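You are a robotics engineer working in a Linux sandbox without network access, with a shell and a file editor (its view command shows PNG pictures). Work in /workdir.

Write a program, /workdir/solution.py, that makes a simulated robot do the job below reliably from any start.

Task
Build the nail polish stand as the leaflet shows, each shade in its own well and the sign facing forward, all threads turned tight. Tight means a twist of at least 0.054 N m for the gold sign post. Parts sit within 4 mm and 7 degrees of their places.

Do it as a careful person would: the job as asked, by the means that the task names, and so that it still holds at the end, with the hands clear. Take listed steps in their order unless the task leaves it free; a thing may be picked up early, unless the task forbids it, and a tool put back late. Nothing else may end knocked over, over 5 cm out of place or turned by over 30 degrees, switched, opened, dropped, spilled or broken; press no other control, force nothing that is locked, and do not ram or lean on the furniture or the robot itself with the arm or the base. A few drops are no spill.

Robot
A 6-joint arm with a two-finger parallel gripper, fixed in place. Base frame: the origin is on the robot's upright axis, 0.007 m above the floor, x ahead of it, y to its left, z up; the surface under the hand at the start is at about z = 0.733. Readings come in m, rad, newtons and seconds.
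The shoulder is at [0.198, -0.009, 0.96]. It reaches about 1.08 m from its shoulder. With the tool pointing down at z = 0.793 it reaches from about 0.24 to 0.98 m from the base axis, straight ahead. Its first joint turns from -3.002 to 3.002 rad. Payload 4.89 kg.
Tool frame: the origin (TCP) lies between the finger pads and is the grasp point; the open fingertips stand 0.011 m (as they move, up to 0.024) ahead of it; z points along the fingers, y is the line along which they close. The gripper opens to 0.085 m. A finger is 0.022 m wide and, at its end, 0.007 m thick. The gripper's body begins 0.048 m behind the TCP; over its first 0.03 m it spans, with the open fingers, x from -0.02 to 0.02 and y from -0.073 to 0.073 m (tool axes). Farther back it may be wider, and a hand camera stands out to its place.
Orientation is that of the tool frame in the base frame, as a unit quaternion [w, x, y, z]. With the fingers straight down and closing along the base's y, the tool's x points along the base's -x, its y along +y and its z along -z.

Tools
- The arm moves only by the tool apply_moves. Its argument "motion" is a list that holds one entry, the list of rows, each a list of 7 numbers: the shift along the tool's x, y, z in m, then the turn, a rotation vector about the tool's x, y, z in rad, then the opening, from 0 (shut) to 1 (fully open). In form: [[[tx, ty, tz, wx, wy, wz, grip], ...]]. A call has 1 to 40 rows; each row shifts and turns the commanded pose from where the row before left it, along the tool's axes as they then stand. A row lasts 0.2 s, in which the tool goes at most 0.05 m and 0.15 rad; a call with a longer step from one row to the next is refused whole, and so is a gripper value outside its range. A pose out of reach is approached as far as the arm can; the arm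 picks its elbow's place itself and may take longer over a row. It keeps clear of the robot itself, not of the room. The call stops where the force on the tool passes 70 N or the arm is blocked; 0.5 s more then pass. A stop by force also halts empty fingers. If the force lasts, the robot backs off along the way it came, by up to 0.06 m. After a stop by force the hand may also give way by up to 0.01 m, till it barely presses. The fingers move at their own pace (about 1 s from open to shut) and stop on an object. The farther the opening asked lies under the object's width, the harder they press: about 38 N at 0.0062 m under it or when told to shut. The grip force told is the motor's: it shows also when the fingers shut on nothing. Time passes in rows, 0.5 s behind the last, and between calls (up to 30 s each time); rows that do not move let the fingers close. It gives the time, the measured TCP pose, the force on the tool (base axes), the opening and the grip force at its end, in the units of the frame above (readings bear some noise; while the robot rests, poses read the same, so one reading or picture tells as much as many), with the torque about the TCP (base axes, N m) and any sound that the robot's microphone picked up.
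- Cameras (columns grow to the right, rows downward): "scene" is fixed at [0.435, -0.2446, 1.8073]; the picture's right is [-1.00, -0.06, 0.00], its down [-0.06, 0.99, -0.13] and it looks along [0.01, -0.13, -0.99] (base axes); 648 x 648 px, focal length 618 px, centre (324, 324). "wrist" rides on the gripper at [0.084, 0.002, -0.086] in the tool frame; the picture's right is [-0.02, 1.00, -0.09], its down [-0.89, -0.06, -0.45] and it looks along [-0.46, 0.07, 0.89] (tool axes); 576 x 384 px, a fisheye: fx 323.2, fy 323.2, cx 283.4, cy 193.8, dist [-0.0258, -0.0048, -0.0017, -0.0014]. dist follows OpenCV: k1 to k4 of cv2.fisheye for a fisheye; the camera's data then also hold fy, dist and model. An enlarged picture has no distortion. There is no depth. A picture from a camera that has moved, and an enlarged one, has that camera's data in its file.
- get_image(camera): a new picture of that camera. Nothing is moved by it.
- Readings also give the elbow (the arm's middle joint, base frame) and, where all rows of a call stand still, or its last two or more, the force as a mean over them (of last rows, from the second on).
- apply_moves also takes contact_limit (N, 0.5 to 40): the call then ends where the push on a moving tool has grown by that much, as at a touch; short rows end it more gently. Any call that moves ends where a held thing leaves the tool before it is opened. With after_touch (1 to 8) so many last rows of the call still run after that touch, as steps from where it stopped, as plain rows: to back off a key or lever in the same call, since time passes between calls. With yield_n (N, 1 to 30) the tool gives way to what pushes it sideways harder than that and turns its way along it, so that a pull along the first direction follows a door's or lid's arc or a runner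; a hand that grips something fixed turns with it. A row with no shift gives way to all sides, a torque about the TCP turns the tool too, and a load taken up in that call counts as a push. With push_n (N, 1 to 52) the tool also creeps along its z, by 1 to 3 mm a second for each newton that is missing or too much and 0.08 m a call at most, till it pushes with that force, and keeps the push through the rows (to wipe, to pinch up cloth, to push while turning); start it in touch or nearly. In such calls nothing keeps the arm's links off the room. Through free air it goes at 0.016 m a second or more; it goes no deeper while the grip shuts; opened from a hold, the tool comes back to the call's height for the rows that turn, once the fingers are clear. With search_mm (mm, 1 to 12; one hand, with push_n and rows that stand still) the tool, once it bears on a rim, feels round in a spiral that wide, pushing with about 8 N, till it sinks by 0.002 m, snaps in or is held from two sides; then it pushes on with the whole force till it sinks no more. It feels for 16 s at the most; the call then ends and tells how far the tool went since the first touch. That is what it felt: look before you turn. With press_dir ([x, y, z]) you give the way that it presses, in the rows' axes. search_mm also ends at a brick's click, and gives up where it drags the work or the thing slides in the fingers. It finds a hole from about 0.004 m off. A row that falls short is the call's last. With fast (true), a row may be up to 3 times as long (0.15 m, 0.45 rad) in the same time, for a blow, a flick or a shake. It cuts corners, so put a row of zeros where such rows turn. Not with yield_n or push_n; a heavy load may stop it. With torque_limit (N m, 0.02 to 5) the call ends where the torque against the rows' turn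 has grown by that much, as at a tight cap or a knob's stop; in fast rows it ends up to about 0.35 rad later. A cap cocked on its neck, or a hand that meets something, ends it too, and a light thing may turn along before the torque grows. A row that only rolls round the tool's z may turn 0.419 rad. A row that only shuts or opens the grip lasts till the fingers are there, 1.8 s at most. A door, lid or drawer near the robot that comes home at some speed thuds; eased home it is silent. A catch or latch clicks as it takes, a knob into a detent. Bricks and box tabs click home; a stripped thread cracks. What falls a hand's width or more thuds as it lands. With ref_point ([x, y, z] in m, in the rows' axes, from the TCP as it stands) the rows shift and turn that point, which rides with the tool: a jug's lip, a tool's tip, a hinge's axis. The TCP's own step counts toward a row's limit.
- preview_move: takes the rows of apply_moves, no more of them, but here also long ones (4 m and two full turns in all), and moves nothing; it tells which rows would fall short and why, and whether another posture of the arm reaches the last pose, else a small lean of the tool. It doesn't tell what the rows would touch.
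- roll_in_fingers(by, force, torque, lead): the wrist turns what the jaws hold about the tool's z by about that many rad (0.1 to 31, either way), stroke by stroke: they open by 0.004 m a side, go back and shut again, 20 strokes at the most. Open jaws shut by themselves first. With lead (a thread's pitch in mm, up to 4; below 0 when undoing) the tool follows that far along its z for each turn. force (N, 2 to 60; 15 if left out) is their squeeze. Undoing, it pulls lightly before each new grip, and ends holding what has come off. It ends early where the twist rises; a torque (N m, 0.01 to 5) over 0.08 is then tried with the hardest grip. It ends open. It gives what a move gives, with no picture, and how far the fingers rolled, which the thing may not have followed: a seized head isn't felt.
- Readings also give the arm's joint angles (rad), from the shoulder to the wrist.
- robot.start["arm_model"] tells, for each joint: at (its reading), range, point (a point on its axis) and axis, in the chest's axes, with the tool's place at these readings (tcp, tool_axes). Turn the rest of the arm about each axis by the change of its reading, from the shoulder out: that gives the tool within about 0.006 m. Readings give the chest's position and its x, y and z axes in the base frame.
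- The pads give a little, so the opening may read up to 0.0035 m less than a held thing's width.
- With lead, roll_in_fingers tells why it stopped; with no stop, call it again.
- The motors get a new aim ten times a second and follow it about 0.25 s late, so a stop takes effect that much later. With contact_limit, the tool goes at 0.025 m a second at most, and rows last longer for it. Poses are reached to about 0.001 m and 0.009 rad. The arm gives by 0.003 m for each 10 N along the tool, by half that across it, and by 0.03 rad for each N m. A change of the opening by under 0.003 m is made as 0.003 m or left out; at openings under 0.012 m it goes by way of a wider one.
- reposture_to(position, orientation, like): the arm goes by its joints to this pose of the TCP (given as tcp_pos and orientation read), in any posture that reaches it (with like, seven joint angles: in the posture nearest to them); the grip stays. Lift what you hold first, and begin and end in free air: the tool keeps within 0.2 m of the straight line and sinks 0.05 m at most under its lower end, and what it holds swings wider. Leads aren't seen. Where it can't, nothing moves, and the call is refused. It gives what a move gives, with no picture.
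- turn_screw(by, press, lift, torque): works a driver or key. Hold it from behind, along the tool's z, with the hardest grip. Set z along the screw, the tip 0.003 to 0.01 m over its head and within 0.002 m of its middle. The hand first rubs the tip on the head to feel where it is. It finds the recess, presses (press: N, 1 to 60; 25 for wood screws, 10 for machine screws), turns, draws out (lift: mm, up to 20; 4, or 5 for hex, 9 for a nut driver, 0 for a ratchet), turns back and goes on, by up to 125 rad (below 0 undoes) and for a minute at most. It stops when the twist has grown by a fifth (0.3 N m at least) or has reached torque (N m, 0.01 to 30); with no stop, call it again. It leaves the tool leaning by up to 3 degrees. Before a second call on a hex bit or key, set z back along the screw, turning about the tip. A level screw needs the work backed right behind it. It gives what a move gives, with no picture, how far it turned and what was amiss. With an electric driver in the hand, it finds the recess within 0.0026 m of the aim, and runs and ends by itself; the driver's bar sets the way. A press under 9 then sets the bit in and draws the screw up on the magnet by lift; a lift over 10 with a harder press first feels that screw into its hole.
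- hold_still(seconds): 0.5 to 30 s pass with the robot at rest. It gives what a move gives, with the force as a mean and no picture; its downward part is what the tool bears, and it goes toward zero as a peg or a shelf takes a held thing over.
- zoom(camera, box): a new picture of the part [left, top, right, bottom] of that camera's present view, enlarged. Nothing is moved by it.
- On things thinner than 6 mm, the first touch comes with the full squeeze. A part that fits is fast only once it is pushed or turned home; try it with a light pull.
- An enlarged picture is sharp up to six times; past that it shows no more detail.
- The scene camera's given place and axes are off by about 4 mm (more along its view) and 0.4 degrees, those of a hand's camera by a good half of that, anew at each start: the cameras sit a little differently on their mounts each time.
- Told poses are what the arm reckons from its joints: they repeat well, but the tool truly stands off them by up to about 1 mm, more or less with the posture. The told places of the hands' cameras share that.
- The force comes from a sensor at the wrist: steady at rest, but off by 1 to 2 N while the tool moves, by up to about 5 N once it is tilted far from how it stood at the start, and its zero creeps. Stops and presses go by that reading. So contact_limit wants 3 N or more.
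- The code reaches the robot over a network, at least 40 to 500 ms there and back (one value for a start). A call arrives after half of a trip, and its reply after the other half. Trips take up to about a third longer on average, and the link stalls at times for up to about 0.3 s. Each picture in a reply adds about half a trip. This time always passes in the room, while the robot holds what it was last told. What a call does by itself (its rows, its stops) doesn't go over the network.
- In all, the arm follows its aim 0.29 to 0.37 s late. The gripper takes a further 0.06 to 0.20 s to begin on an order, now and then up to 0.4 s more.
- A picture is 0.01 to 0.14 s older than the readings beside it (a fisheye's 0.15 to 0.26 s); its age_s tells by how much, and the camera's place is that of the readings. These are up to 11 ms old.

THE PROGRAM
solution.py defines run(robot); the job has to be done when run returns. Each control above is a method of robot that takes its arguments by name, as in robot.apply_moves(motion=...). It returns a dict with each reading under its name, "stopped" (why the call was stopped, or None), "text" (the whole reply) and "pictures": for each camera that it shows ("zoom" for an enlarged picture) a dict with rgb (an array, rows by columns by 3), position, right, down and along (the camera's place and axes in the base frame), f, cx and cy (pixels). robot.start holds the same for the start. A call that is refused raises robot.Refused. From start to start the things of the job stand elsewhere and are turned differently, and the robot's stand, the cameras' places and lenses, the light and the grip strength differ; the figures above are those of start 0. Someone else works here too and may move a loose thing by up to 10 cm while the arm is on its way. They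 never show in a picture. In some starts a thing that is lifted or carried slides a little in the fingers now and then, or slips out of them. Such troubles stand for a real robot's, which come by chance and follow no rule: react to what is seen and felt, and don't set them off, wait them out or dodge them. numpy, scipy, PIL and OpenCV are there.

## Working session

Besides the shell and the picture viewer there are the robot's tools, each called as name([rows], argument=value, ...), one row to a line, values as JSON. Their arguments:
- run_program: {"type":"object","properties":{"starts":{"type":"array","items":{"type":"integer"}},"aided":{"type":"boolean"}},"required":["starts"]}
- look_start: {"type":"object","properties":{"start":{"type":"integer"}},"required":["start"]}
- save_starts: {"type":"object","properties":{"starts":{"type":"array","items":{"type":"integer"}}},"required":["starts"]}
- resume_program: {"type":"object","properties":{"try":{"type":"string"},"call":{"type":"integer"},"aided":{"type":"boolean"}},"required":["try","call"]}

Start 0 reads:
time_s: 0.0
tcp_pos: [0.1601, -0.5151, 1.0806]
orientation: [0.0, 0.0, 1.0, 0.0]
wrist_force: [0.0, 0.0, 0.0]
ft_torque: [0.0, 0.0, 0.0]
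grip_width: 0.0851
grasp_force: 0.0
joint angles: [-1.637, 0.047, 0.0, 1.682, 1.73, 1.571, -1.637]
elbow: [0.066, -0.021, 1.385]
chest position: [0.0002, 0.0001, 0.96]
chest axes: [[1.0, 0.0, 0.0], [0.0, 1.0, 0.0], [0.0, 0.0, 1.0]]
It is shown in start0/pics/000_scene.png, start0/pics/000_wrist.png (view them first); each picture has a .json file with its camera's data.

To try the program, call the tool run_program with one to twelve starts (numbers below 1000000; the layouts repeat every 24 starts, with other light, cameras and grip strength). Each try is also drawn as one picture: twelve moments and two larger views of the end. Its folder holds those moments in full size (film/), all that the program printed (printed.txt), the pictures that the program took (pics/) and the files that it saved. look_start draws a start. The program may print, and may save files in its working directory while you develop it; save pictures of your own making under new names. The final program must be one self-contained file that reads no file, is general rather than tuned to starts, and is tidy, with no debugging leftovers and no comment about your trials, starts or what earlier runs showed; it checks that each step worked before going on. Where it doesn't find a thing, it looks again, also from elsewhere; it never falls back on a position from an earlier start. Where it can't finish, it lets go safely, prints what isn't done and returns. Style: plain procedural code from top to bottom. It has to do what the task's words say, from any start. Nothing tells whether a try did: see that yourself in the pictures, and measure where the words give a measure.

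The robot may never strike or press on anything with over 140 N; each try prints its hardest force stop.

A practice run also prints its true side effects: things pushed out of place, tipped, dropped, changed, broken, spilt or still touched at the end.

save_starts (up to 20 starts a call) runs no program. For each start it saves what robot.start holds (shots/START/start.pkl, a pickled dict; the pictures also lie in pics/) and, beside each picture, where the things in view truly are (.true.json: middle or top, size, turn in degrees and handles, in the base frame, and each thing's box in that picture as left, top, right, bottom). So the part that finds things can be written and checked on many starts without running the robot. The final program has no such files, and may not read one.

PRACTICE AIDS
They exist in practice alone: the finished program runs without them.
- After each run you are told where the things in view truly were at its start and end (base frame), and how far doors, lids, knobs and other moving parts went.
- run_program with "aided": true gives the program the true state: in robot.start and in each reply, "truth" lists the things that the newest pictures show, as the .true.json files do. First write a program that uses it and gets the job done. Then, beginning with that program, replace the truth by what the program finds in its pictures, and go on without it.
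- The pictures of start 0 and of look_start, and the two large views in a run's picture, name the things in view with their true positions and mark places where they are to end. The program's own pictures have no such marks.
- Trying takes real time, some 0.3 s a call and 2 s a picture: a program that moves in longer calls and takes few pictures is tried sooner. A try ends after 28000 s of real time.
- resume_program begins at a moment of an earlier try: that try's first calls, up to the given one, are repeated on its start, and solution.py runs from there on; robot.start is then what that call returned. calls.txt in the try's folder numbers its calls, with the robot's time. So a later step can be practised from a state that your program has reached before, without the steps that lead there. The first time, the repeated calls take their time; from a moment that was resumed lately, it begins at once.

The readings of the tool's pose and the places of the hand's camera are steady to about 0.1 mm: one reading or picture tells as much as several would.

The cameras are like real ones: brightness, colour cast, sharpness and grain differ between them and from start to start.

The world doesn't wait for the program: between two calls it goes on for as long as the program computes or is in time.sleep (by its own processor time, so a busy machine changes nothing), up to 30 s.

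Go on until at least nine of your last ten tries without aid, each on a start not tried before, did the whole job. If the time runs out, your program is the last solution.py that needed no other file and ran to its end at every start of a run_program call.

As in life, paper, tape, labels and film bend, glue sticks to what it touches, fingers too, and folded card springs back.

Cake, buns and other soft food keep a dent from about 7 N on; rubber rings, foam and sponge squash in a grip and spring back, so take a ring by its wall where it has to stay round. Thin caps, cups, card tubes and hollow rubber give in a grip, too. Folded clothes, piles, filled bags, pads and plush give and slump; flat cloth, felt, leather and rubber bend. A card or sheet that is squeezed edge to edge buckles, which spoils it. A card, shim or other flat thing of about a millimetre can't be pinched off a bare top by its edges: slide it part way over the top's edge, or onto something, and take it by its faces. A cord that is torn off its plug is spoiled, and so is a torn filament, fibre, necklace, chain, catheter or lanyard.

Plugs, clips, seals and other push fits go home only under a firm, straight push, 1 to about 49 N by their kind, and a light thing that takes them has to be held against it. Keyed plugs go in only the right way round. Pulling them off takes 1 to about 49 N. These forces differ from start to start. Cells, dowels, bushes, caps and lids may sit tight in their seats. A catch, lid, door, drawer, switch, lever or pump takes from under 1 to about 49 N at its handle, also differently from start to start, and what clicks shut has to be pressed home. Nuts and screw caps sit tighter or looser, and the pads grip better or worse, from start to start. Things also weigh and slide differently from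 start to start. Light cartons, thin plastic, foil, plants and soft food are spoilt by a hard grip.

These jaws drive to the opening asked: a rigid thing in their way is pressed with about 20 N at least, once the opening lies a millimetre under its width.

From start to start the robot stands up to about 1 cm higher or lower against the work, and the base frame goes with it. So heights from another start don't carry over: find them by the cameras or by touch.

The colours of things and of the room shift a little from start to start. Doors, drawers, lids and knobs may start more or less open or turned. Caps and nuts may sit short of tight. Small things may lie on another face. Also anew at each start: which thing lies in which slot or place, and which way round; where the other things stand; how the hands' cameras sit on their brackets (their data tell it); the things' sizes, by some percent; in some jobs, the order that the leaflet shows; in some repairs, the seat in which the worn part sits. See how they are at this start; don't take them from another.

```bash
cd /workdir; ls -laR . | head -60; cat start0/pics/*.json; nproc; free -g; python3 -V
```

```text
.:
total 16
drwxr-xr-x  4 agent agent 4096 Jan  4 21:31 .
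drwxr-xr-x 22 root  root  4096 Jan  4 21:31 ..
drwxr-xr-x  2 agent agent 4096 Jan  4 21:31 pics
drwxr-xr-x  3 agent agent 4096 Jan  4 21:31 start0

./pics:
total 8
drwxr-xr-x 2 agent agent 4096 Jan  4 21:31 .
drwxr-xr-x 4 agent agent 4096 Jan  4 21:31 ..

./start0:
total 12
drwxr-xr-x 3 agent agent 4096 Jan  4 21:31 .
drwxr-xr-x 4 agent agent 4096 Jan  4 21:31 ..
drwxr-xr-x 2 agent agent 4096 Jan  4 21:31 pics

./start0/pics:
total 948
drwxr-xr-x 2 agent agent   4096 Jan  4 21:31 .
drwxr-xr-x 3 agent agent   4096 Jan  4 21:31 ..
-rw-r--r-- 1 agent agent    199 Jan  1  1970 000_scene.json
-rw-r--r-- 1 agent agent 669746 Jan  1  1970 000_scene.png
-rw-r--r-- 1 agent agent    278 Jan  1  1970 000_wrist.json
-rw-r--r-- 1 agent agent 279163 Jan  1  1970 000_wrist.png
{"position": [0.435, -0.2446, 1.8073], "right": [-0.9982, -0.0604, 0.0], "down": [-0.0599, 0.9891, -0.1347], "along": [0.0081, -0.1345, -0.9909], "f": 618.0, "cx": 324.0, "cy": 324.0, "age_s": 0.099}{"position": [0.0772, -0.5138, 1.1665], "right": [0.0259, 0.9957, 0.0892], "down": [0.8889, -0.0638, 0.4537], "along": [0.4574, 0.0675, -0.8867], "f": 323.2, "cx": 283.4, "cy": 193.8, "fy": 323.2, "dist": [-0.0258, -0.0048, -0.0017, -0.0014], "model": "fisheye", "age_s": 0.177}2
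               total        used        free      shared  buff/cache   available
Mem:               3           0           3           0           0           3
Swap:              0           0           0
Python 3.13.15
```

View /workdir/start0/pics/000_scene.png

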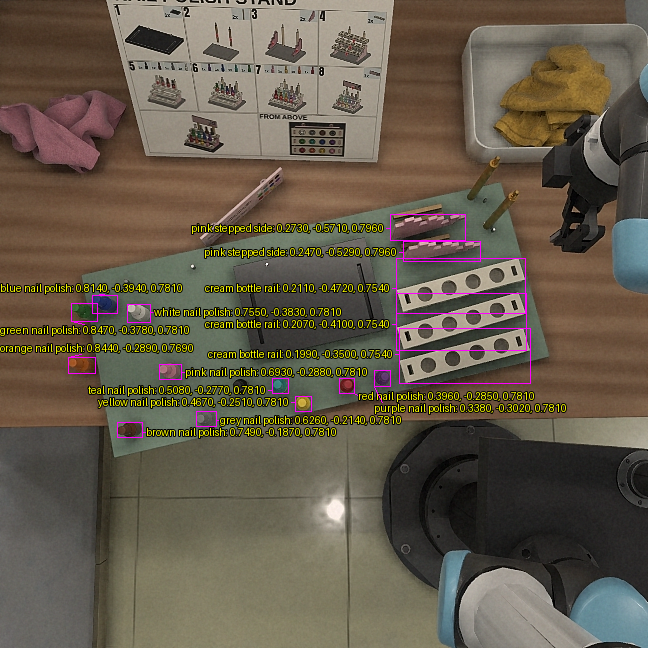

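View /workdir/start0/pics/000_wrist.png

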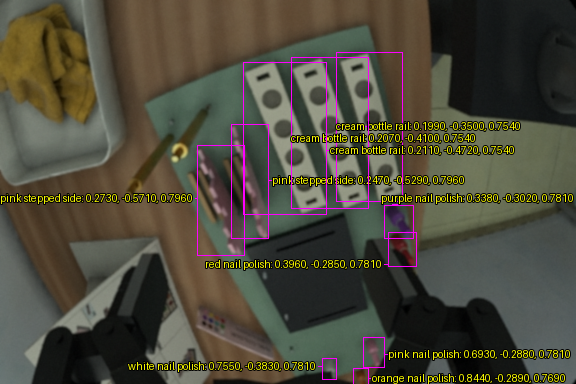

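save_starts(starts=[0,1,2,3,4,5,6,7,8,9,10,11])

```text
shots/0: start.pkl, pics/000_scene.true.json, pics/000_wrist.true.json
shots/1: start.pkl, pics/000_scene.true.json, pics/000_wrist.true.json
shots/2: start.pkl, pics/000_scene.true.json, pics/000_wrist.true.json
shots/3: start.pkl, pics/000_scene.true.json, pics/000_wrist.true.json
shots/4: start.pkl, pics/000_scene.true.json, pics/000_wrist.true.json
shots/5: start.pkl, pics/000_scene.true.json, pics/000_wrist.true.json
shots/6: start.pkl, pics/000_scene.true.json, pics/000_wrist.true.json
shots/7: start.pkl, pics/000_scene.true.json, pics/000_wrist.true.json
shots/8: start.pkl, pics/000_scene.true.json, pics/000_wrist.true.json
shots/9: start.pkl, pics/000_scene.true.json, pics/000_wrist.true.json
shots/10: start.pkl, pics/000_scene.true.json, pics/000_wrist.true.json
shots/11: start.pkl, pics/000_scene.true.json, pics/000_wrist.true.json
```

look_start(start=1)

```text
time_s: 0.0
tcp_pos: [0.5669, -0.263, 1.1012]
orientation: [0.0, -0.001, 1.0, -0.001]
wrist_force: [0.0, 0.0, 0.0]
ft_torque: [0.0, 0.0, 0.0]
grip_width: 0.0852
grasp_force: 0.1
joint angles: [-0.714, 0.154, 0.0, 1.511, 1.665, 1.573, -0.716]
elbow: [0.114, -0.037, 1.38]
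chest position: [0.0, -0.0001, 0.9599]
chest axes: [[1.0, -0.0001, 0.0], [0.0001, 1.0, 0.0], [0.0, 0.0, 1.0]]
pictures: runs/002_start1/pics/000_scene.png, runs/002_start1/pics/000_wrist.png
```

```bash
cd /workdir; ls -R shots/0; cat shots/0/pics/000_scene.true.json; echo; python3 -c "
import pickle
d=pickle.load(open('shots/0/start.pkl','rb'))
for k,v in d.items():
    if k=='pictures':
        for c,p in v.items(): print(c,{a:(b if a!='rgb' else b.shape) for a,b in p.items()})
    else: print(k,v)
"; pip list 2>/dev/null
```

```text
shots/0:
pics
start.pkl

shots/0/pics:
000_scene.json
000_scene.png
000_scene.true.json
000_wrist.json
000_wrist.png
000_wrist.true.json
{"time_s": 0.0, "things": [{"name": "pink stepped side", "centre": [0.247, -0.529, 0.796], "size": [0.006, 0.135, 0.102], "yaw": -75.0, "tilt": 0, "foot_top_z": [0.746, 0.847], "box": [403, 241, 480, 261]}, {"name": "pink stepped side", "centre": [0.273, -0.571, 0.796], "size": [0.006, 0.135, 0.102], "yaw": -70.0, "tilt": 0, "foot_top_z": [0.746, 0.847], "box": [390, 214, 465, 240]}, {"name": "cream bottle rail", "centre": [0.199, -0.35, 0.754], "size": [0.219, 0.039, 0.018], "yaw": 19.0, "tilt": 0, "foot_top_z": [0.746, 0.763], "box": [399, 328, 530, 383]}, {"name": "cream bottle rail", "centre": [0.207, -0.41, 0.754], "size": [0.219, 0.039, 0.018], "yaw": 20.0, "tilt": 0, "foot_top_z": [0.746, 0.763], "box": [396, 293, 526, 350]}, {"name": "cream bottle rail", "centre": [0.211, -0.472, 0.754], "size": [0.219, 0.039, 0.018], "yaw": -161.0, "tilt": 0, "foot_top_z": [0.746, 0.763], "box": [396, 258, 525, 313]}, {"name": "red nail polish", "centre": [0.396, -0.285, 0.781], "size": [0.024, 0.024, 0.071], "yaw": -175.0, "tilt": 0, "foot_top_z": [0.746, 0.817], "box": [339, 378, 354, 393]}, {"name": "orange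 nail polish", "centre": [0.844, -0.289, 0.769], "size": [0.024, 0.024, 0.071], "yaw": 8.0, "tilt": 0, "foot_top_z": [0.733, 0.804], "box": [68, 357, 95, 373]}, {"name": "yellow nail polish", "centre": [0.467, -0.251, 0.781], "size": [0.024, 0.024, 0.071], "yaw": 84.0, "tilt": 0, "foot_top_z": [0.746, 0.817], "box": [295, 396, 311, 411]}, {"name": "pink nail polish", "centre": [0.693, -0.288, 0.781], "size": [0.024, 0.024, 0.071], "yaw": -172.0, "tilt": 0, "foot_top_z": [0.746, 0.817], "box": [159, 364, 181, 379]}, {"name": "green nail polish", "centre": [0.847, -0.378, 0.781], "size": [0.024, 0.024, 0.071], "yaw": -120.0, "tilt": 0, "foot_top_z": [0.746, 0.817], "box": [71, 303, 97, 321]}, {"name": "teal nail polish", "centre": [0.508, -0.277, 0.781], "size": [0.024, 0.024, 0.071], "yaw": 3.0, "tilt": 0, "foot_top_z": [0.746, 0.817], "box": [272, 378, 288, 393]}, {"name": "blue nail polish", "centre": [0.814, -0.394, 0.781], "size": [0.024, 0.024, 0.071], "yaw": 96.0, "tilt": 0, "foot_top_z": [0.746, 0.817], "box": [92, 295, 117, 313]}, {"name": "purple nail polish", "centre": [0.338, -0.302, 0.781], "size": [0.024, 0.024, 0.071], "yaw": -162.0, "tilt": 0, "foot_top_z": [0.746, 0.817], "box": [374, 370, 390, 386]}, {"name": "white nail polish", "centre": [0.755, -0.383, 0.781], "size": [0.024, 0.024, 0.071], "yaw": 161.0, "tilt": 0, "foot_top_z": [0.746, 0.817], "box": [127, 304, 150, 322]}, {"name": "grey nail polish", "centre": [0.626, -0.214, 0.781], "size": [0.024, 0.024, 0.071], "yaw": 138.0, "tilt": 0, "foot_top_z": [0.746, 0.817], "box": [196, 411, 216, 426]}, {"name": "brown nail polish", "centre": [0.749, -0.187, 0.781], "size": [0.024, 0.024, 0.071], "yaw": -100.0, "tilt": 0, "foot_top_z": [0.746, 0.817], "box": [117, 422, 142, 437]}]}
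stopped None
text time_s: 0.0
tcp_pos: [0.1601, -0.5151, 1.0806]
orientation: [0.0, 0.0, 1.0, 0.0]
wrist_force: [0.0, 0.0, 0.0]
ft_torque: [0.0, 0.0, 0.0]
grip_width: 0.0851
grasp_force: 0.0
joint angles: [-1.637, 0.047, 0.0, 1.682, 1.73, 1.571, -1.637]
elbow: [0.066, -0.021, 1.385]
chest position: [0.0002, 0.0001, 0.96]
chest axes: [[1.0, 0.0, 0.0], [0.0, 1.0, 0.0], [0.0, 0.0, 1.0]]
time_s 0.0
tcp_pos [0.1601, -0.5151, 1.0806]
orientation [0.0, 0.0, 1.0, 0.0]
wrist_force [0.0, 0.0, 0.0]
ft_torque [0.0, 0.0, 0.0]
grip_width 0.0851
grasp_force 0.0
joint angles [-1.637, 0.047, 0.0, 1.682, 1.73, 1.571, -1.637]
elbow [0.066, -0.021, 1.385]
chest position [0.0002, 0.0001, 0.96]
chest axes [[1.0, 0.0, 0.0], [0.0, 1.0, 0.0], [0.0, 0.0, 1.0]]
scene {'position': array([ 0.435 , -0.2446,  1.8073]), 'right': array([-0.9982, -0.0604,  0.    ]), 'down': array([-0.0599,  0.9891, -0.1347]), 'along': array([ 0.0081, -0.1345, -0.9909]), 'f': 618.0, 'cx': 324.0, 'cy': 324.0, 'age_s': 0.099, 'rgb': (648, 648, 3)}
wrist {'position': array([ 0.0772, -0.5138,  1.1665]), 'right': array([0.0259, 0.9957, 0.0892]), 'down': array([ 0.8889, -0.0638,  0.4537]), 'along': array([ 0.4574,  0.0675, -0.8867]), 'f': 323.2, 'cx': 283.4, 'cy': 193.8, 'fy': 323.2, 'dist': array([-0.0258, -0.0048, -0.0017, -0.0014]), 'model': 'fisheye', 'age_s': 0.177, 'rgb': (384, 576, 3)}
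arm_model {'at': [-1.63677, 0.04747, 0.0, 1.68215, 1.7298, 1.57132, -1.63712], 'range': [[-2.96706, 2.96706], [-1.65806, 1.95477], [0.0, 0.0], [0.03491, 2.86234], [-1.15192, 4.76475], [-2.96706, 2.96706], [-3.05433, 3.05433]], 'point': [[0.06, 0.0, 0.0], [0.1977, -0.0091, 0.0], [0.1977, -0.0091, 0.0], [0.0657, -0.0206, 0.4245], [0.0401, -0.4068, 0.3625], [0.1668, -0.4152, 0.3625], [0.1602, -0.515, 0.2625]], 'axis': [[0.0, 0.0, 1.0], [0.9978, -0.066, 0.0], [0.0, 0.0, 0.0], [0.9978, -0.066, 0.0], [-0.9978, 0.066, 0.0], [0.066, 0.9978, -0.0002], [-0.0006, -0.0001, -1.0]], 'slides': [False, False, False, False, False, False, False], 'tcp': [0.1601, -0.515, 0.1205], 'tool_axes': [[-1.0, -0.0003, 0.0006], [-0.0003, 1.0, -0.0001], [-0.0006, -0.0001, -1.0]]}
```

View /workdir/runs/002_start1/pics/000_scene.png

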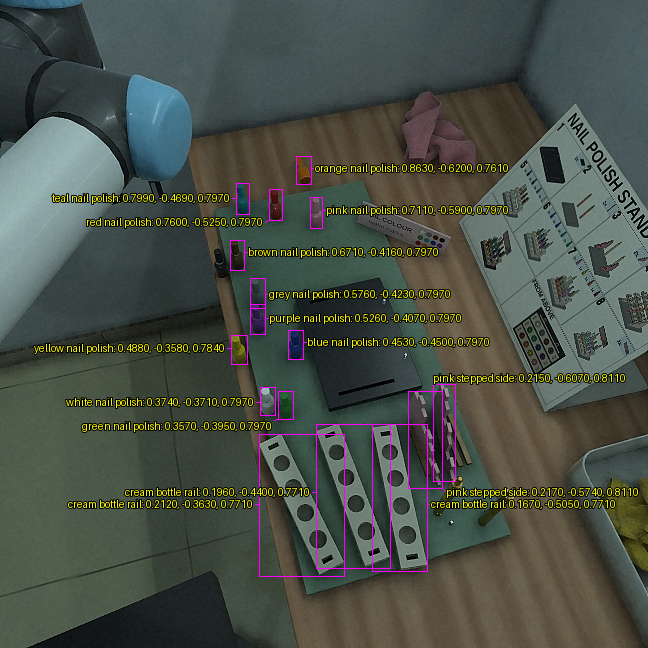

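save_starts(starts=[12,13,14,15,16,17,18,19,20,21,22,23])

```text
shots/12: start.pkl, pics/000_scene.true.json, pics/000_wrist.true.json
shots/13: start.pkl, pics/000_scene.true.json, pics/000_wrist.true.json
shots/14: start.pkl, pics/000_scene.true.json, pics/000_wrist.true.json
shots/15: start.pkl, pics/000_scene.true.json, pics/000_wrist.true.json
shots/16: start.pkl, pics/000_scene.true.json, pics/000_wrist.true.json
shots/17: start.pkl, pics/000_scene.true.json, pics/000_wrist.true.json
shots/18: start.pkl, pics/000_scene.true.json, pics/000_wrist.true.json
shots/19: start.pkl, pics/000_scene.true.json, pics/000_wrist.true.json
shots/20: start.pkl, pics/000_scene.true.json, pics/000_wrist.true.json
shots/21: start.pkl, pics/000_scene.true.json, pics/000_wrist.true.json
shots/22: start.pkl, pics/000_scene.true.json, pics/000_wrist.true.json
shots/23: start.pkl, pics/000_scene.true.json, pics/000_wrist.true.json
```

```bash
cd /workdir; mkdir -p tmp; cat > mont.py <<'E'
import sys,cv2,numpy as np
def mont(files,out,cols,size=None,labels=None):
    ims=[cv2.imread(f) if isinstance(f,str) else f for f in files]
    if size: ims=[cv2.resize(i,(size,int(size*i.shape[0]/i.shape[1])),interpolation=cv2.INTER_AREA) for i in ims]
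    h=max(i.shape[0] for i in ims); w=max(i.shape[1] for i in ims)
    rows=(len(ims)+cols-1)//cols
    M=np.zeros((rows*h,cols*w,3),np.uint8)
    for k,i in enumerate(ims):
        i=i.copy()
        if labels: cv2.putText(i,str(labels[k]),(5,22),0,0.7,(0,255,255),2)
        M[k//cols*h:k//cols*h+i.shape[0],k%cols*w:k%cols*w+i.shape[1]]=i
    cv2.imwrite(out,M)
if __name__=='__main__':
    mont(sys.argv[4:],sys.argv[1],int(sys.argv[2]),int(sys.argv[3]),[f.split('/')[-1][:-4] for f in sys.argv[4:]])
E
python3 -c "
from mont import *
for j in range(4): mont([f'shots/{i}/pics/000_scene.png' for i in range(6*j,6*j+6)],f'tmp/m{j}.png',3,None,list(range(6*j,6*j+6)))
import pickle
for i in range(24):
    d=pickle.load(open(f'shots/{i}/start.pkl','rb'));p=d['pictures']['scene'];w=d['pictures']['wrist']
    print(i,d['tcp_pos'],d['orientation'],p['position'],p['along'],p['f'],p['rgb'].shape,w['f'],w['rgb'].shape,w.get('model'),np.round(w['position']-d['tcp_pos'],3),w['along'])
"
```

```text
0 [0.1601, -0.5151, 1.0806] [0.0, 0.0, 1.0, 0.0] [ 0.435  -0.2446  1.8073] [ 0.0081 -0.1345 -0.9909] 618.0 (648, 648, 3) 323.2 (384, 576, 3) fisheye [-0.083  0.001  0.086] [ 0.4574  0.0675 -0.8867]
1 [0.5669, -0.263, 1.1012] [0.0, -0.001, 1.0, -0.001] [-0.0194 -0.2985  1.671 ] [ 0.4751 -0.1947 -0.8582] 600.7 (648, 648, 3) 317.6 (384, 576, 3) fisheye [-0.079  0.003  0.086] [ 0.4638 -0.0384 -0.8851]
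2 [0.4778, -0.3228, 1.0755] [0.0, 0.0, 1.0, 0.0] [-0.4471  0.1782  1.6242] [ 0.6266 -0.515  -0.585 ] 890.2 (648, 648, 3) 298.9 (384, 576, 3) fisheye [-0.079  0.002  0.083] [ 0.4814  0.0048 -0.8764]
3 [-0.0018, -0.5649, 1.052] [0.0, 0.0, 1.0, 0.0] [-1.1468  0.5707  2.1005] [ 0.6926 -0.4448 -0.5678] 890.2 (648, 648, 3) 317.4 (384, 576, 3) fisheye [-0.073  0.001  0.081] [ 0.4047  0.0185 -0.9143]
4 [0.1553, -0.4151, 1.0182] [-0.001, 0.001, 1.0, 0.0] [ 0.3151 -0.32    1.881 ] [ 0.0734 -0.0929 -0.993 ] 548.4 (648, 648, 3) 313.5 (384, 576, 3) fisheye [-0.077  0.     0.085] [ 0.4856  0.0633 -0.8719]
5 [0.4044, -0.3006, 1.0617] [0.0, 0.0, 1.0, -0.001] [-0.136   0.0627  1.3459] [ 0.6606 -0.4964 -0.5633] 524.6 (648, 648, 3) 315.7 (384, 576, 3) fisheye [-0.072  0.001  0.08 ] [ 0.3684  0.037  -0.9289]
6 [0.3623, -0.2485, 1.0602] [0.0, 0.0, 1.0, 0.0] [-0.2579 -0.2448  1.4893] [ 0.6674 -0.1819 -0.7221] 582.4 (648, 648, 3) 308.0 (384, 576, 3) fisheye [-0.078  0.001  0.085] [ 0.4969 -0.016  -0.8676]
7 [0.1562, -0.5232, 1.0351] [0.0, -0.001, 1.0, -0.001] [ 0.846  -0.1919  1.5858] [-0.4772 -0.3789 -0.7929] 657.0 (648, 648, 3) 305.1 (384, 576, 3) fisheye [-0.079 -0.006  0.086] [ 0.4425 -0.061  -0.8947]
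8 [0.512, -0.2562, 1.1021] [0.0, 0.0, 1.0, 0.0] [-0.2024 -0.3109  1.6401] [ 0.5306 -0.2306 -0.8156] 620.3 (648, 648, 3) 321.0 (384, 576, 3) fisheye [-0.077  0.005  0.08 ] [ 0.5012 -0.0351 -0.8646]
9 [0.6007, 0.1289, 1.0795] [0.0, 0.001, 1.0, 0.001] [-1.9925 -0.6315  2.0235] [ 0.9028  0.1579 -0.4001] 890.2 (648, 648, 3) 324.3 (384, 576, 3) fisheye [-0.082 -0.002  0.081] [ 0.3739 -0.0053 -0.9275]
10 [0.2552, -0.3558, 1.0043] [-0.001, -0.001, 1.0, 0.0] [ 0.2295 -0.2904  1.7639] [ 0.1862 -0.2809 -0.9415] 529.8 (648, 648, 3) 312.6 (384, 576, 3) fisheye [-0.078 -0.007  0.083] [ 0.4065  0.0111 -0.9136]
11 [0.5583, -0.1856, 1.0706] [0.0, 0.0, 1.0, 0.0] [-0.1154 -0.4377  1.5501] [ 0.6489 -0.06   -0.7585] 603.8 (648, 648, 3) 303.4 (384, 576, 3) fisheye [-0.077 -0.003  0.084] [ 3.689e-01  1.000e-04 -9.295e-01]
12 [0.2774, -0.4409, 0.9947] [0.0, -0.001, 1.0, 0.0] [0.9721 0.2072 1.3683] [-0.4381 -0.7086 -0.5531] 609.6 (648, 648, 3) 317.8 (384, 576, 3) fisheye [-0.081 -0.004  0.08 ] [ 0.3562 -0.0661 -0.9321]
13 [0.1094, -0.5924, 1.0659] [0.0, 0.001, 1.0, 0.0] [ 0.8219 -0.0177  1.5452] [-0.4896 -0.4861 -0.7239] 623.1 (648, 648, 3) 305.4 (384, 576, 3) fisheye [-0.082 -0.001  0.085] [ 0.4718  0.0627 -0.8795]
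14 [0.2685, -0.4411, 1.0547] [0.0, 0.0, 1.0, 0.0] [0.9366 0.0144 1.5832] [-0.4563 -0.4057 -0.792 ] 677.7 (648, 648, 3) 335.0 (384, 576, 3) fisheye [-0.081 -0.005  0.08 ] [ 0.4381 -0.0254 -0.8986]
15 [0.217, 0.3878, 0.9949] [0.0, 0.0, 1.0, 0.0] [ 0.0916 -0.375   1.5823] [ 0.4222  0.5703 -0.7047] 694.3 (648, 648, 3) 305.3 (384, 576, 3) fisheye [-0.077 -0.001  0.082] [ 0.3561 -0.0373 -0.9337]
16 [0.4876, -0.3022, 1.0996] [0.0, 0.0, 1.0, 0.0] [-0.2433 -0.2122  1.4156] [ 0.7517 -0.2558 -0.6079] 593.0 (648, 648, 3) 324.8 (384, 576, 3) fisheye [-0.076  0.001  0.084] [ 0.5016 -0.0528 -0.8635]
17 [0.1398, -0.4374, 1.0399] [0.0, 0.0, 1.0, 0.0] [ 0.9004 -0.1082  1.5137] [-0.4764 -0.4923 -0.7285] 659.7 (648, 648, 3) 331.3 (384, 576, 3) fisheye [-0.083 -0.007  0.082] [ 0.4121 -0.0484 -0.9098]
18 [0.0879, -0.53, 1.0542] [0.0, 0.0, 1.0, 0.0] [ 0.8218 -0.1766  1.5795] [-0.5141 -0.3762 -0.7708] 705.5 (648, 648, 3) 321.4 (384, 576, 3) fisheye [-0.074  0.003  0.081] [ 0.465   0.06   -0.8833]
19 [0.2313, -0.4002, 1.054] [0.0, 0.0, 1.0, 0.0] [0.8681 0.0018 1.3962] [-0.5458 -0.5846 -0.6002] 675.0 (648, 648, 3) 319.3 (384, 576, 3) fisheye [-0.081 -0.005  0.083] [ 0.359  -0.0335 -0.9328]
20 [0.4354, -0.3644, 1.0358] [0.0, -0.001, 1.0, 0.0] [ 0.7987 -0.0435  1.5977] [-0.4274 -0.3932 -0.8141] 645.9 (648, 648, 3) 301.0 (384, 576, 3) fisheye [-0.081 -0.003  0.084] [ 0.3853 -0.0492 -0.9215]
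21 [0.3575, -0.3005, 1.0684] [0.0, 0.0, 1.0, 0.0] [ 0.9933 -0.1678  1.6688] [-0.4521 -0.2893 -0.8437] 616.3 (648, 648, 3) 339.9 (384, 576, 3) fisheye [-0.079  0.003  0.08 ] [ 0.3968 -0.0376 -0.9171]
22 [0.4091, -0.2416, 1.0215] [0.0, 0.0, 1.0, 0.0] [ 0.9632 -0.0964  1.6496] [-0.4128 -0.2907 -0.8632] 643.7 (648, 648, 3) 316.8 (384, 576, 3) fisheye [-0.082 -0.004  0.084] [ 0.4301 -0.054  -0.9011]
23 [0.1245, -0.5784, 1.0501] [0.0, 0.0, 1.0, 0.001] [-0.3121 -0.1929  1.3646] [ 0.7261 -0.3277 -0.6044] 725.6 (648, 648, 3) 305.2 (384, 576, 3) fisheye [-0.078 -0.006  0.086] [ 0.39    0.0216 -0.9205]
```

View /workdir/tmp/m0.png

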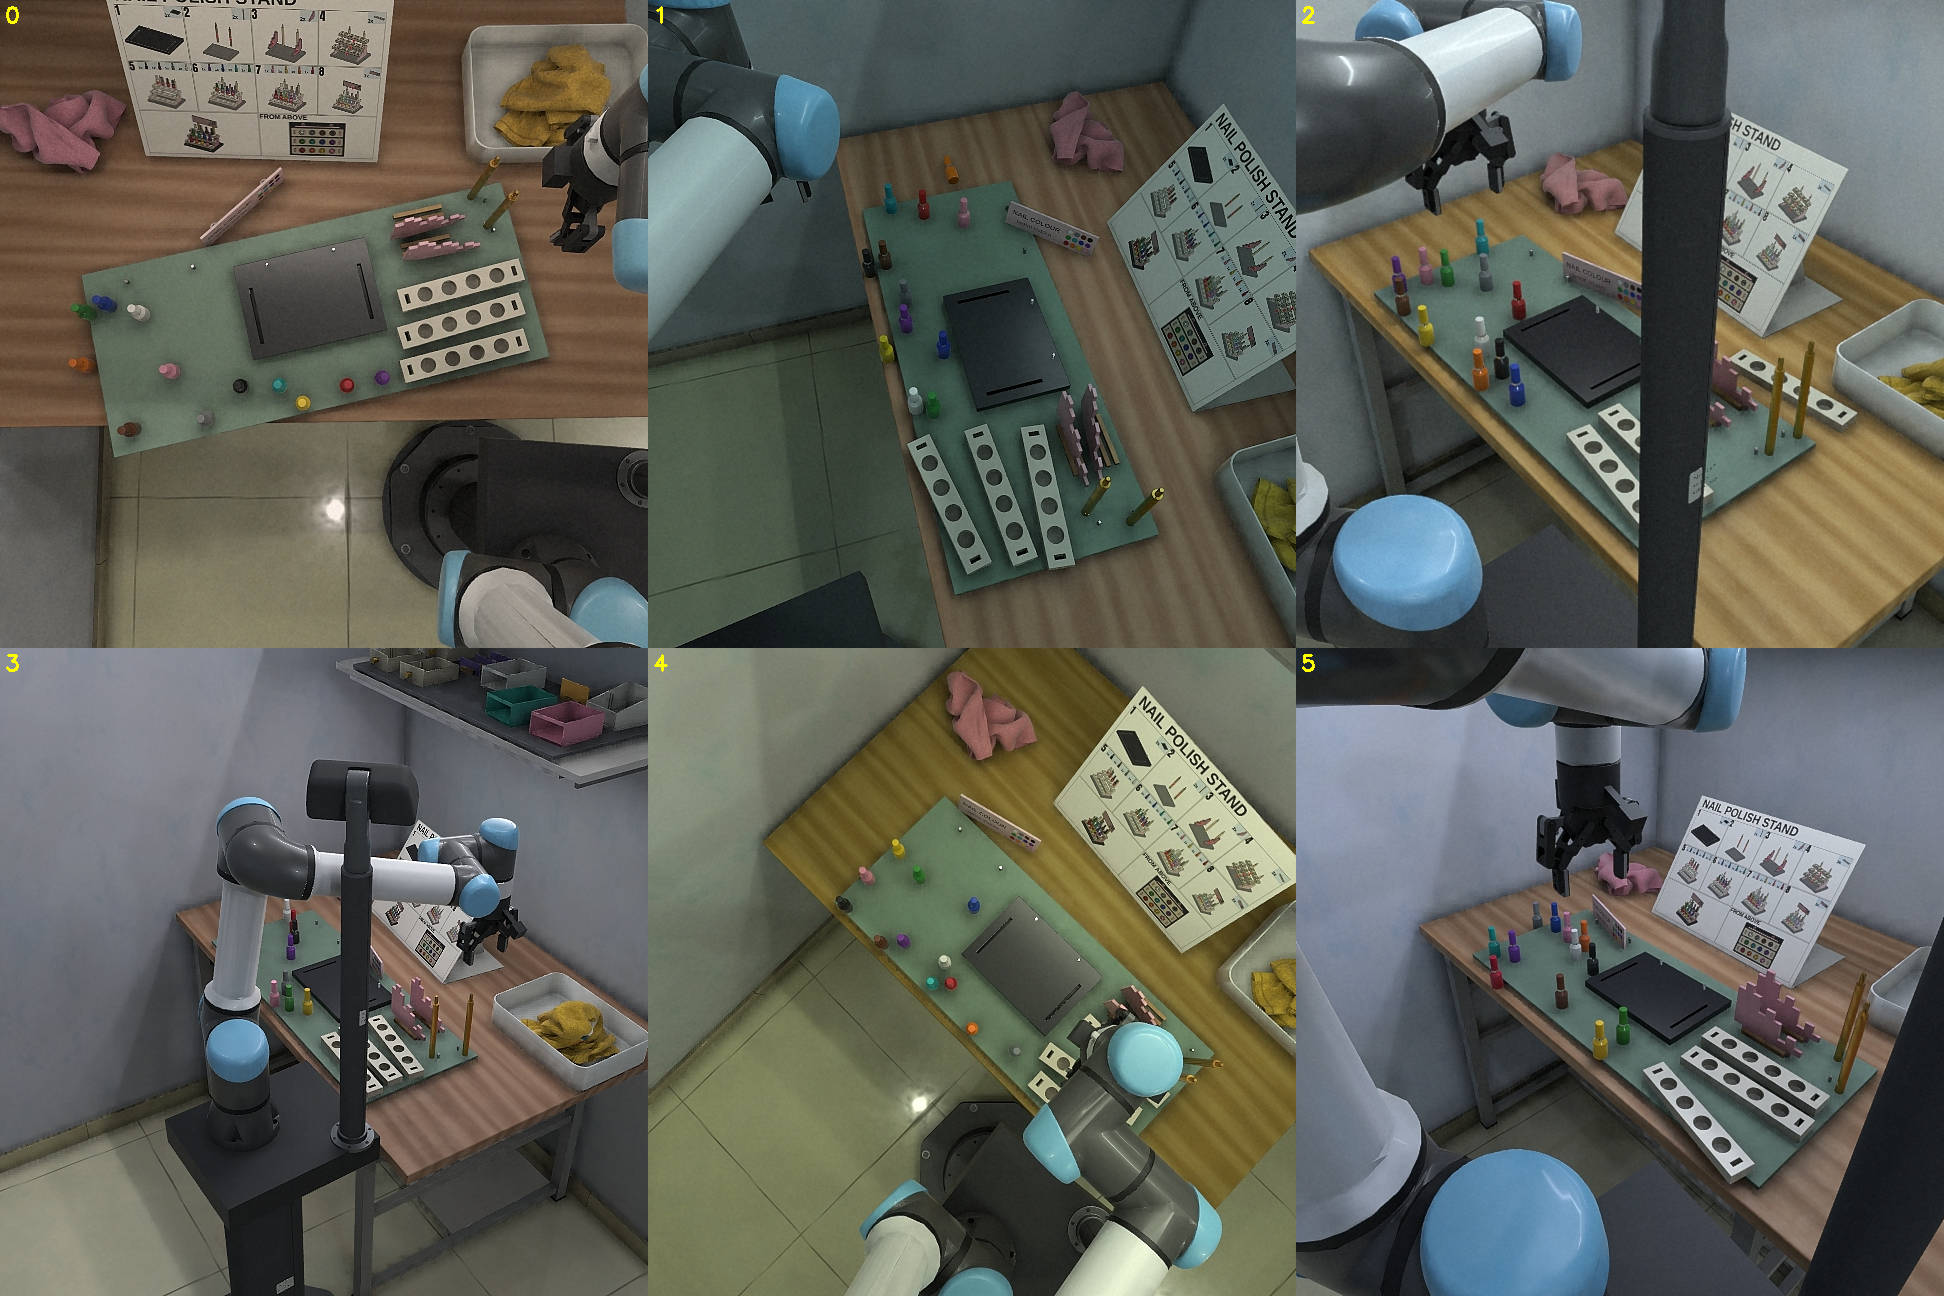

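View /workdir/tmp/m1.png

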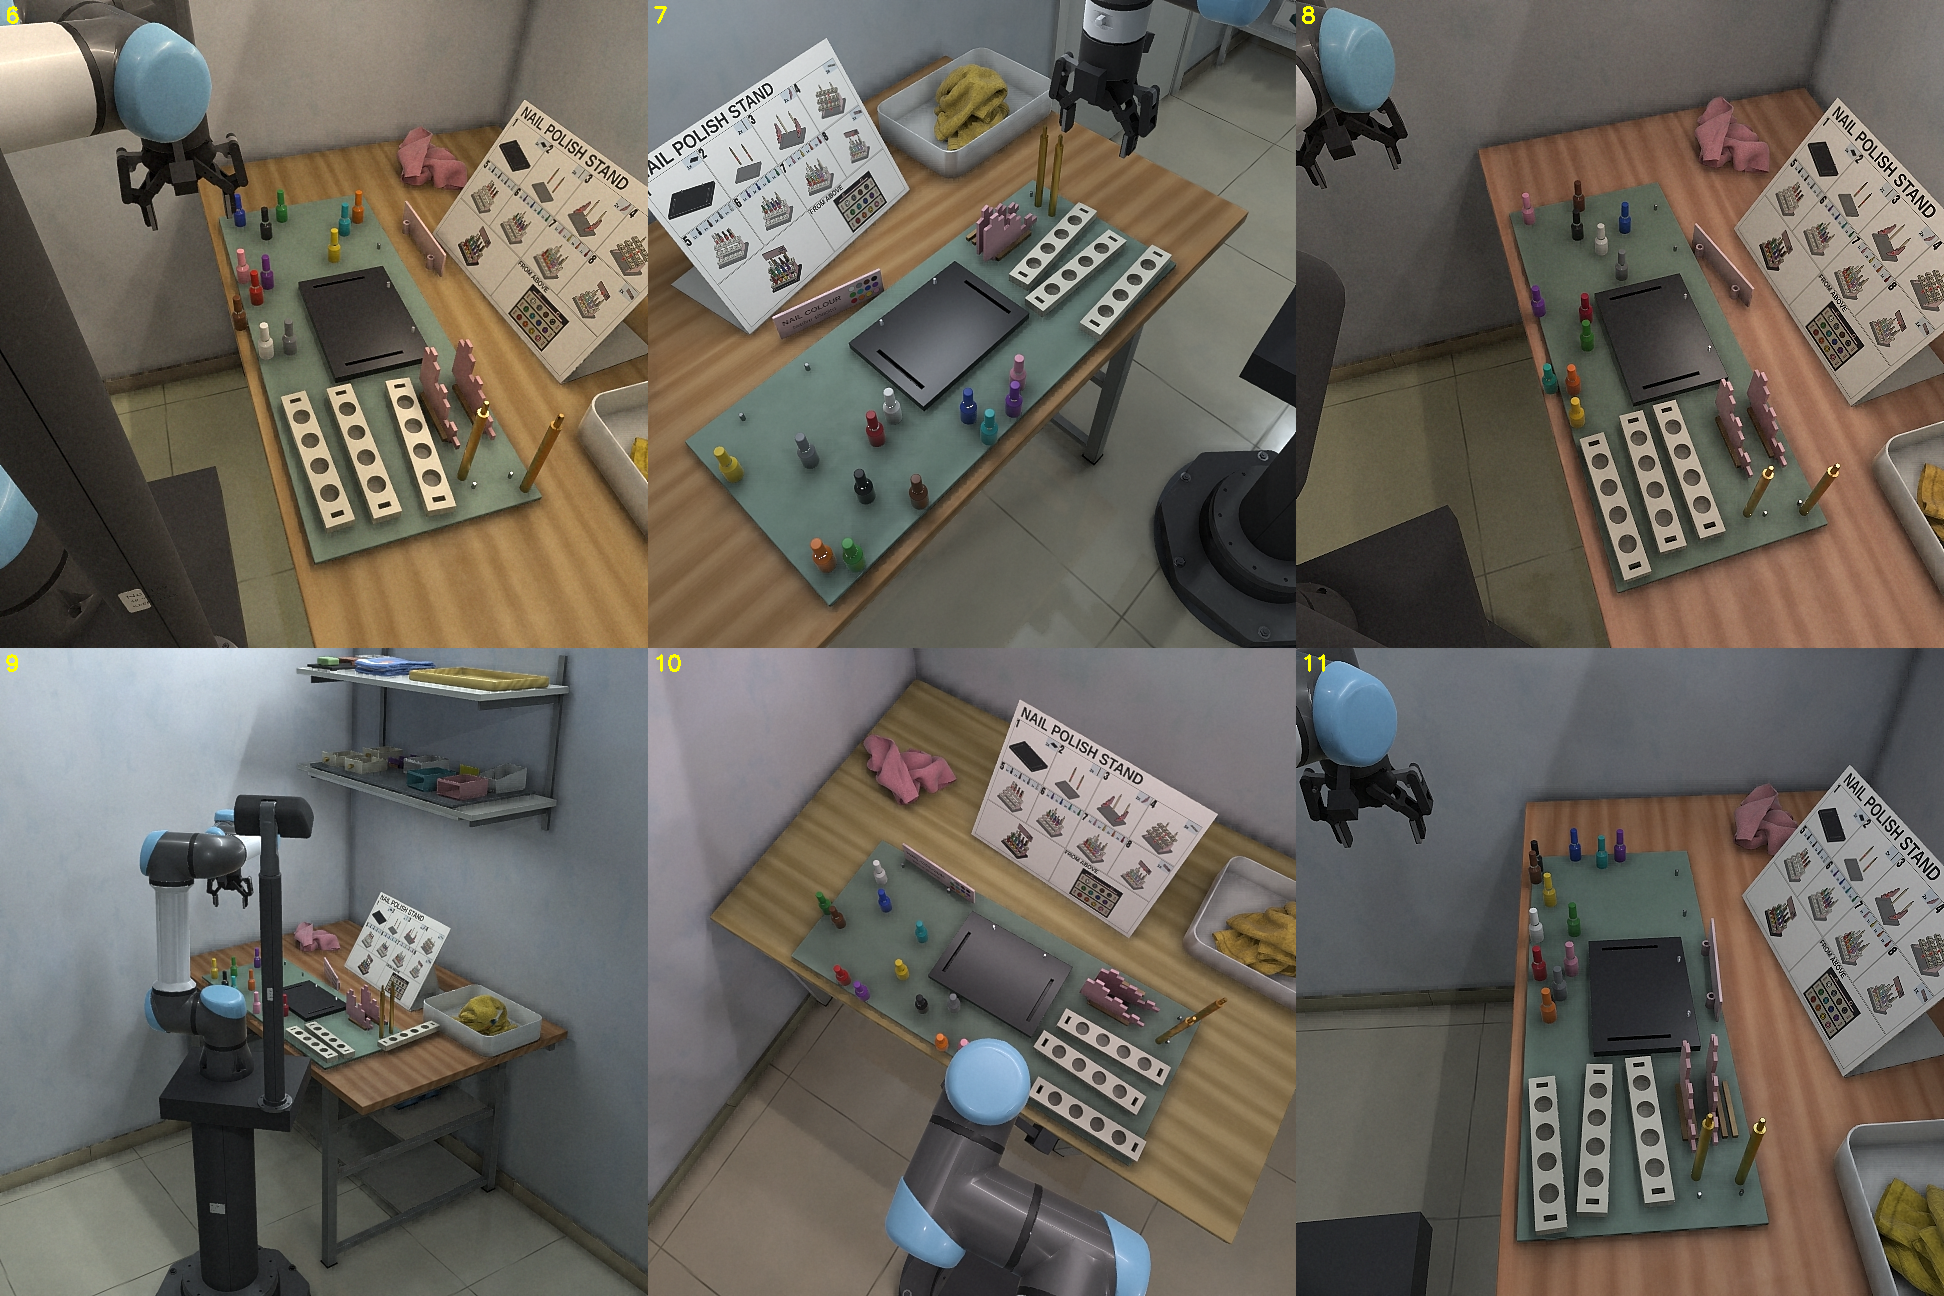

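```bash
cd /workdir; python3 -c "
from mont import *
mont([f'shots/{i}/pics/000_scene.png' for i in range(12,24)],f'tmp/m2.png',4,450,list(range(12,24)))
import json,collections
c=collections.Counter()
for i in range(24):
    s={}
    for cam in ('scene','wrist'):
        for t in json.load(open(f'shots/{i}/pics/000_{cam}.true.json'))['things']:
            s[(t['name'],tuple(t.get('centre',t.get('top',[]))))]=t
    for k,t in s.items():
        c[t['name']]+=1
        if 'polish' not in t['name'] and 'rail' not in t['name'] and 'side' not in t['name']: print(i,t)
    print(i,sorted({(t['name'].split()[-1],tuple(t['size'])) for t in s.values()}))
print(c)
"
cat > solution.py <<'E'
def run(robot):
    for b in ([110,0,250,110],[250,0,390,110],[140,95,260,165],[250,95,390,165],[380,150,540,280],[190,150,300,260],[225,225,395,370],[390,250,540,390]):
        r=robot.zoom(camera='scene',box=b)
        p=r['pictures']['zoom']
        print(r['text'],{a:(b if a!='rgb' else b.shape) for a,b in p.items()})
    print(robot.start.get('truth'))
E
```

```text
0 [('polish', (0.024, 0.024, 0.071)), ('rail', (0.219, 0.039, 0.018)), ('side', (0.006, 0.135, 0.102))]
1 [('polish', (0.024, 0.024, 0.069)), ('rail', (0.213, 0.038, 0.017)), ('side', (0.006, 0.131, 0.098))]
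2 [('polish', (0.024, 0.024, 0.07)), ('rail', (0.214, 0.038, 0.017)), ('side', (0.006, 0.132, 0.099))]
3 {'name': 'pink header sign', 'centre': [0.47, -0.611, 0.776], 'size': [0.189, 0.02, 0.056], 'yaw': 166.0, 'tilt': 0, 'foot_top_z': [0.748, 0.804], 'box': [267, 335, 291, 400]}
3 [('polish', (0.025, 0.025, 0.073)), ('rail', (0.223, 0.04, 0.018)), ('side', (0.006, 0.137, 0.103)), ('sign', (0.189, 0.02, 0.056))]
4 [('polish', (0.025, 0.025, 0.073)), ('rail', (0.224, 0.04, 0.018)), ('side', (0.006, 0.138, 0.104))]
5 [('polish', (0.024, 0.024, 0.07)), ('rail', (0.216, 0.039, 0.017)), ('side', (0.006, 0.133, 0.1))]
6 [('polish', (0.024, 0.024, 0.071)), ('rail', (0.218, 0.039, 0.018)), ('side', (0.006, 0.134, 0.101))]
7 [('polish', (0.025, 0.025, 0.072)), ('rail', (0.22, 0.039, 0.018)), ('side', (0.006, 0.136, 0.102))]
8 [('polish', (0.024, 0.024, 0.07)), ('rail', (0.214, 0.038, 0.017)), ('side', (0.006, 0.132, 0.099))]
9 [('polish', (0.025, 0.025, 0.073)), ('rail', (0.223, 0.04, 0.018)), ('side', (0.006, 0.138, 0.104))]
10 [('polish', (0.025, 0.025, 0.073)), ('rail', (0.223, 0.04, 0.018)), ('side', (0.006, 0.137, 0.103))]
11 [('polish', (0.024, 0.024, 0.071)), ('rail', (0.219, 0.039, 0.018)), ('side', (0.006, 0.135, 0.101))]
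12 [('polish', (0.025, 0.025, 0.072)), ('rail', (0.222, 0.04, 0.018)), ('side', (0.006, 0.137, 0.103))]
13 [('polish', (0.023, 0.023, 0.068)), ('rail', (0.208, 0.037, 0.017)), ('side', (0.006, 0.128, 0.096))]
14 [('polish', (0.024, 0.024, 0.072)), ('rail', (0.219, 0.039, 0.018)), ('side', (0.006, 0.135, 0.102))]
15 [('polish', (0.023, 0.023, 0.068)), ('rail', (0.209, 0.037, 0.017)), ('side', (0.006, 0.129, 0.097))]
16 [('polish', (0.025, 0.025, 0.073)), ('rail', (0.223, 0.04, 0.018)), ('side', (0.006, 0.138, 0.103))]
17 [('polish', (0.025, 0.025, 0.072)), ('rail', (0.221, 0.039, 0.018)), ('side', (0.006, 0.136, 0.102))]
18 [('polish', (0.024, 0.024, 0.07)), ('rail', (0.214, 0.038, 0.017)), ('side', (0.006, 0.132, 0.099))]
19 [('polish', (0.024, 0.024, 0.07)), ('rail', (0.215, 0.038, 0.017)), ('side', (0.006, 0.132, 0.1))]
20 [('polish', (0.024, 0.024, 0.071)), ('rail', (0.218, 0.039, 0.017)), ('side', (0.006, 0.134, 0.101))]
21 [('polish', (0.025, 0.025, 0.072)), ('rail', (0.221, 0.04, 0.018)), ('side', (0.006, 0.136, 0.103))]
22 [('polish', (0.024, 0.024, 0.071)), ('rail', (0.219, 0.039, 0.018)), ('side', (0.006, 0.135, 0.101))]
23 [('polish', (0.024, 0.024, 0.07)), ('rail', (0.214, 0.038, 0.017)), ('side', (0.006, 0.132, 0.099))]
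Counter({'cream bottle rail': 72, 'pink stepped side': 48, 'red nail polish': 24, 'orange nail polish': 24, 'yellow nail polish': 24, 'pink nail polish': 24, 'green nail polish': 24, 'teal nail polish': 24, 'purple nail polish': 24, 'white nail polish': 24, 'grey nail polish': 24, 'blue nail polish': 23, 'brown nail polish': 23, 'black nail polish': 1, 'pink header sign': 1})
```

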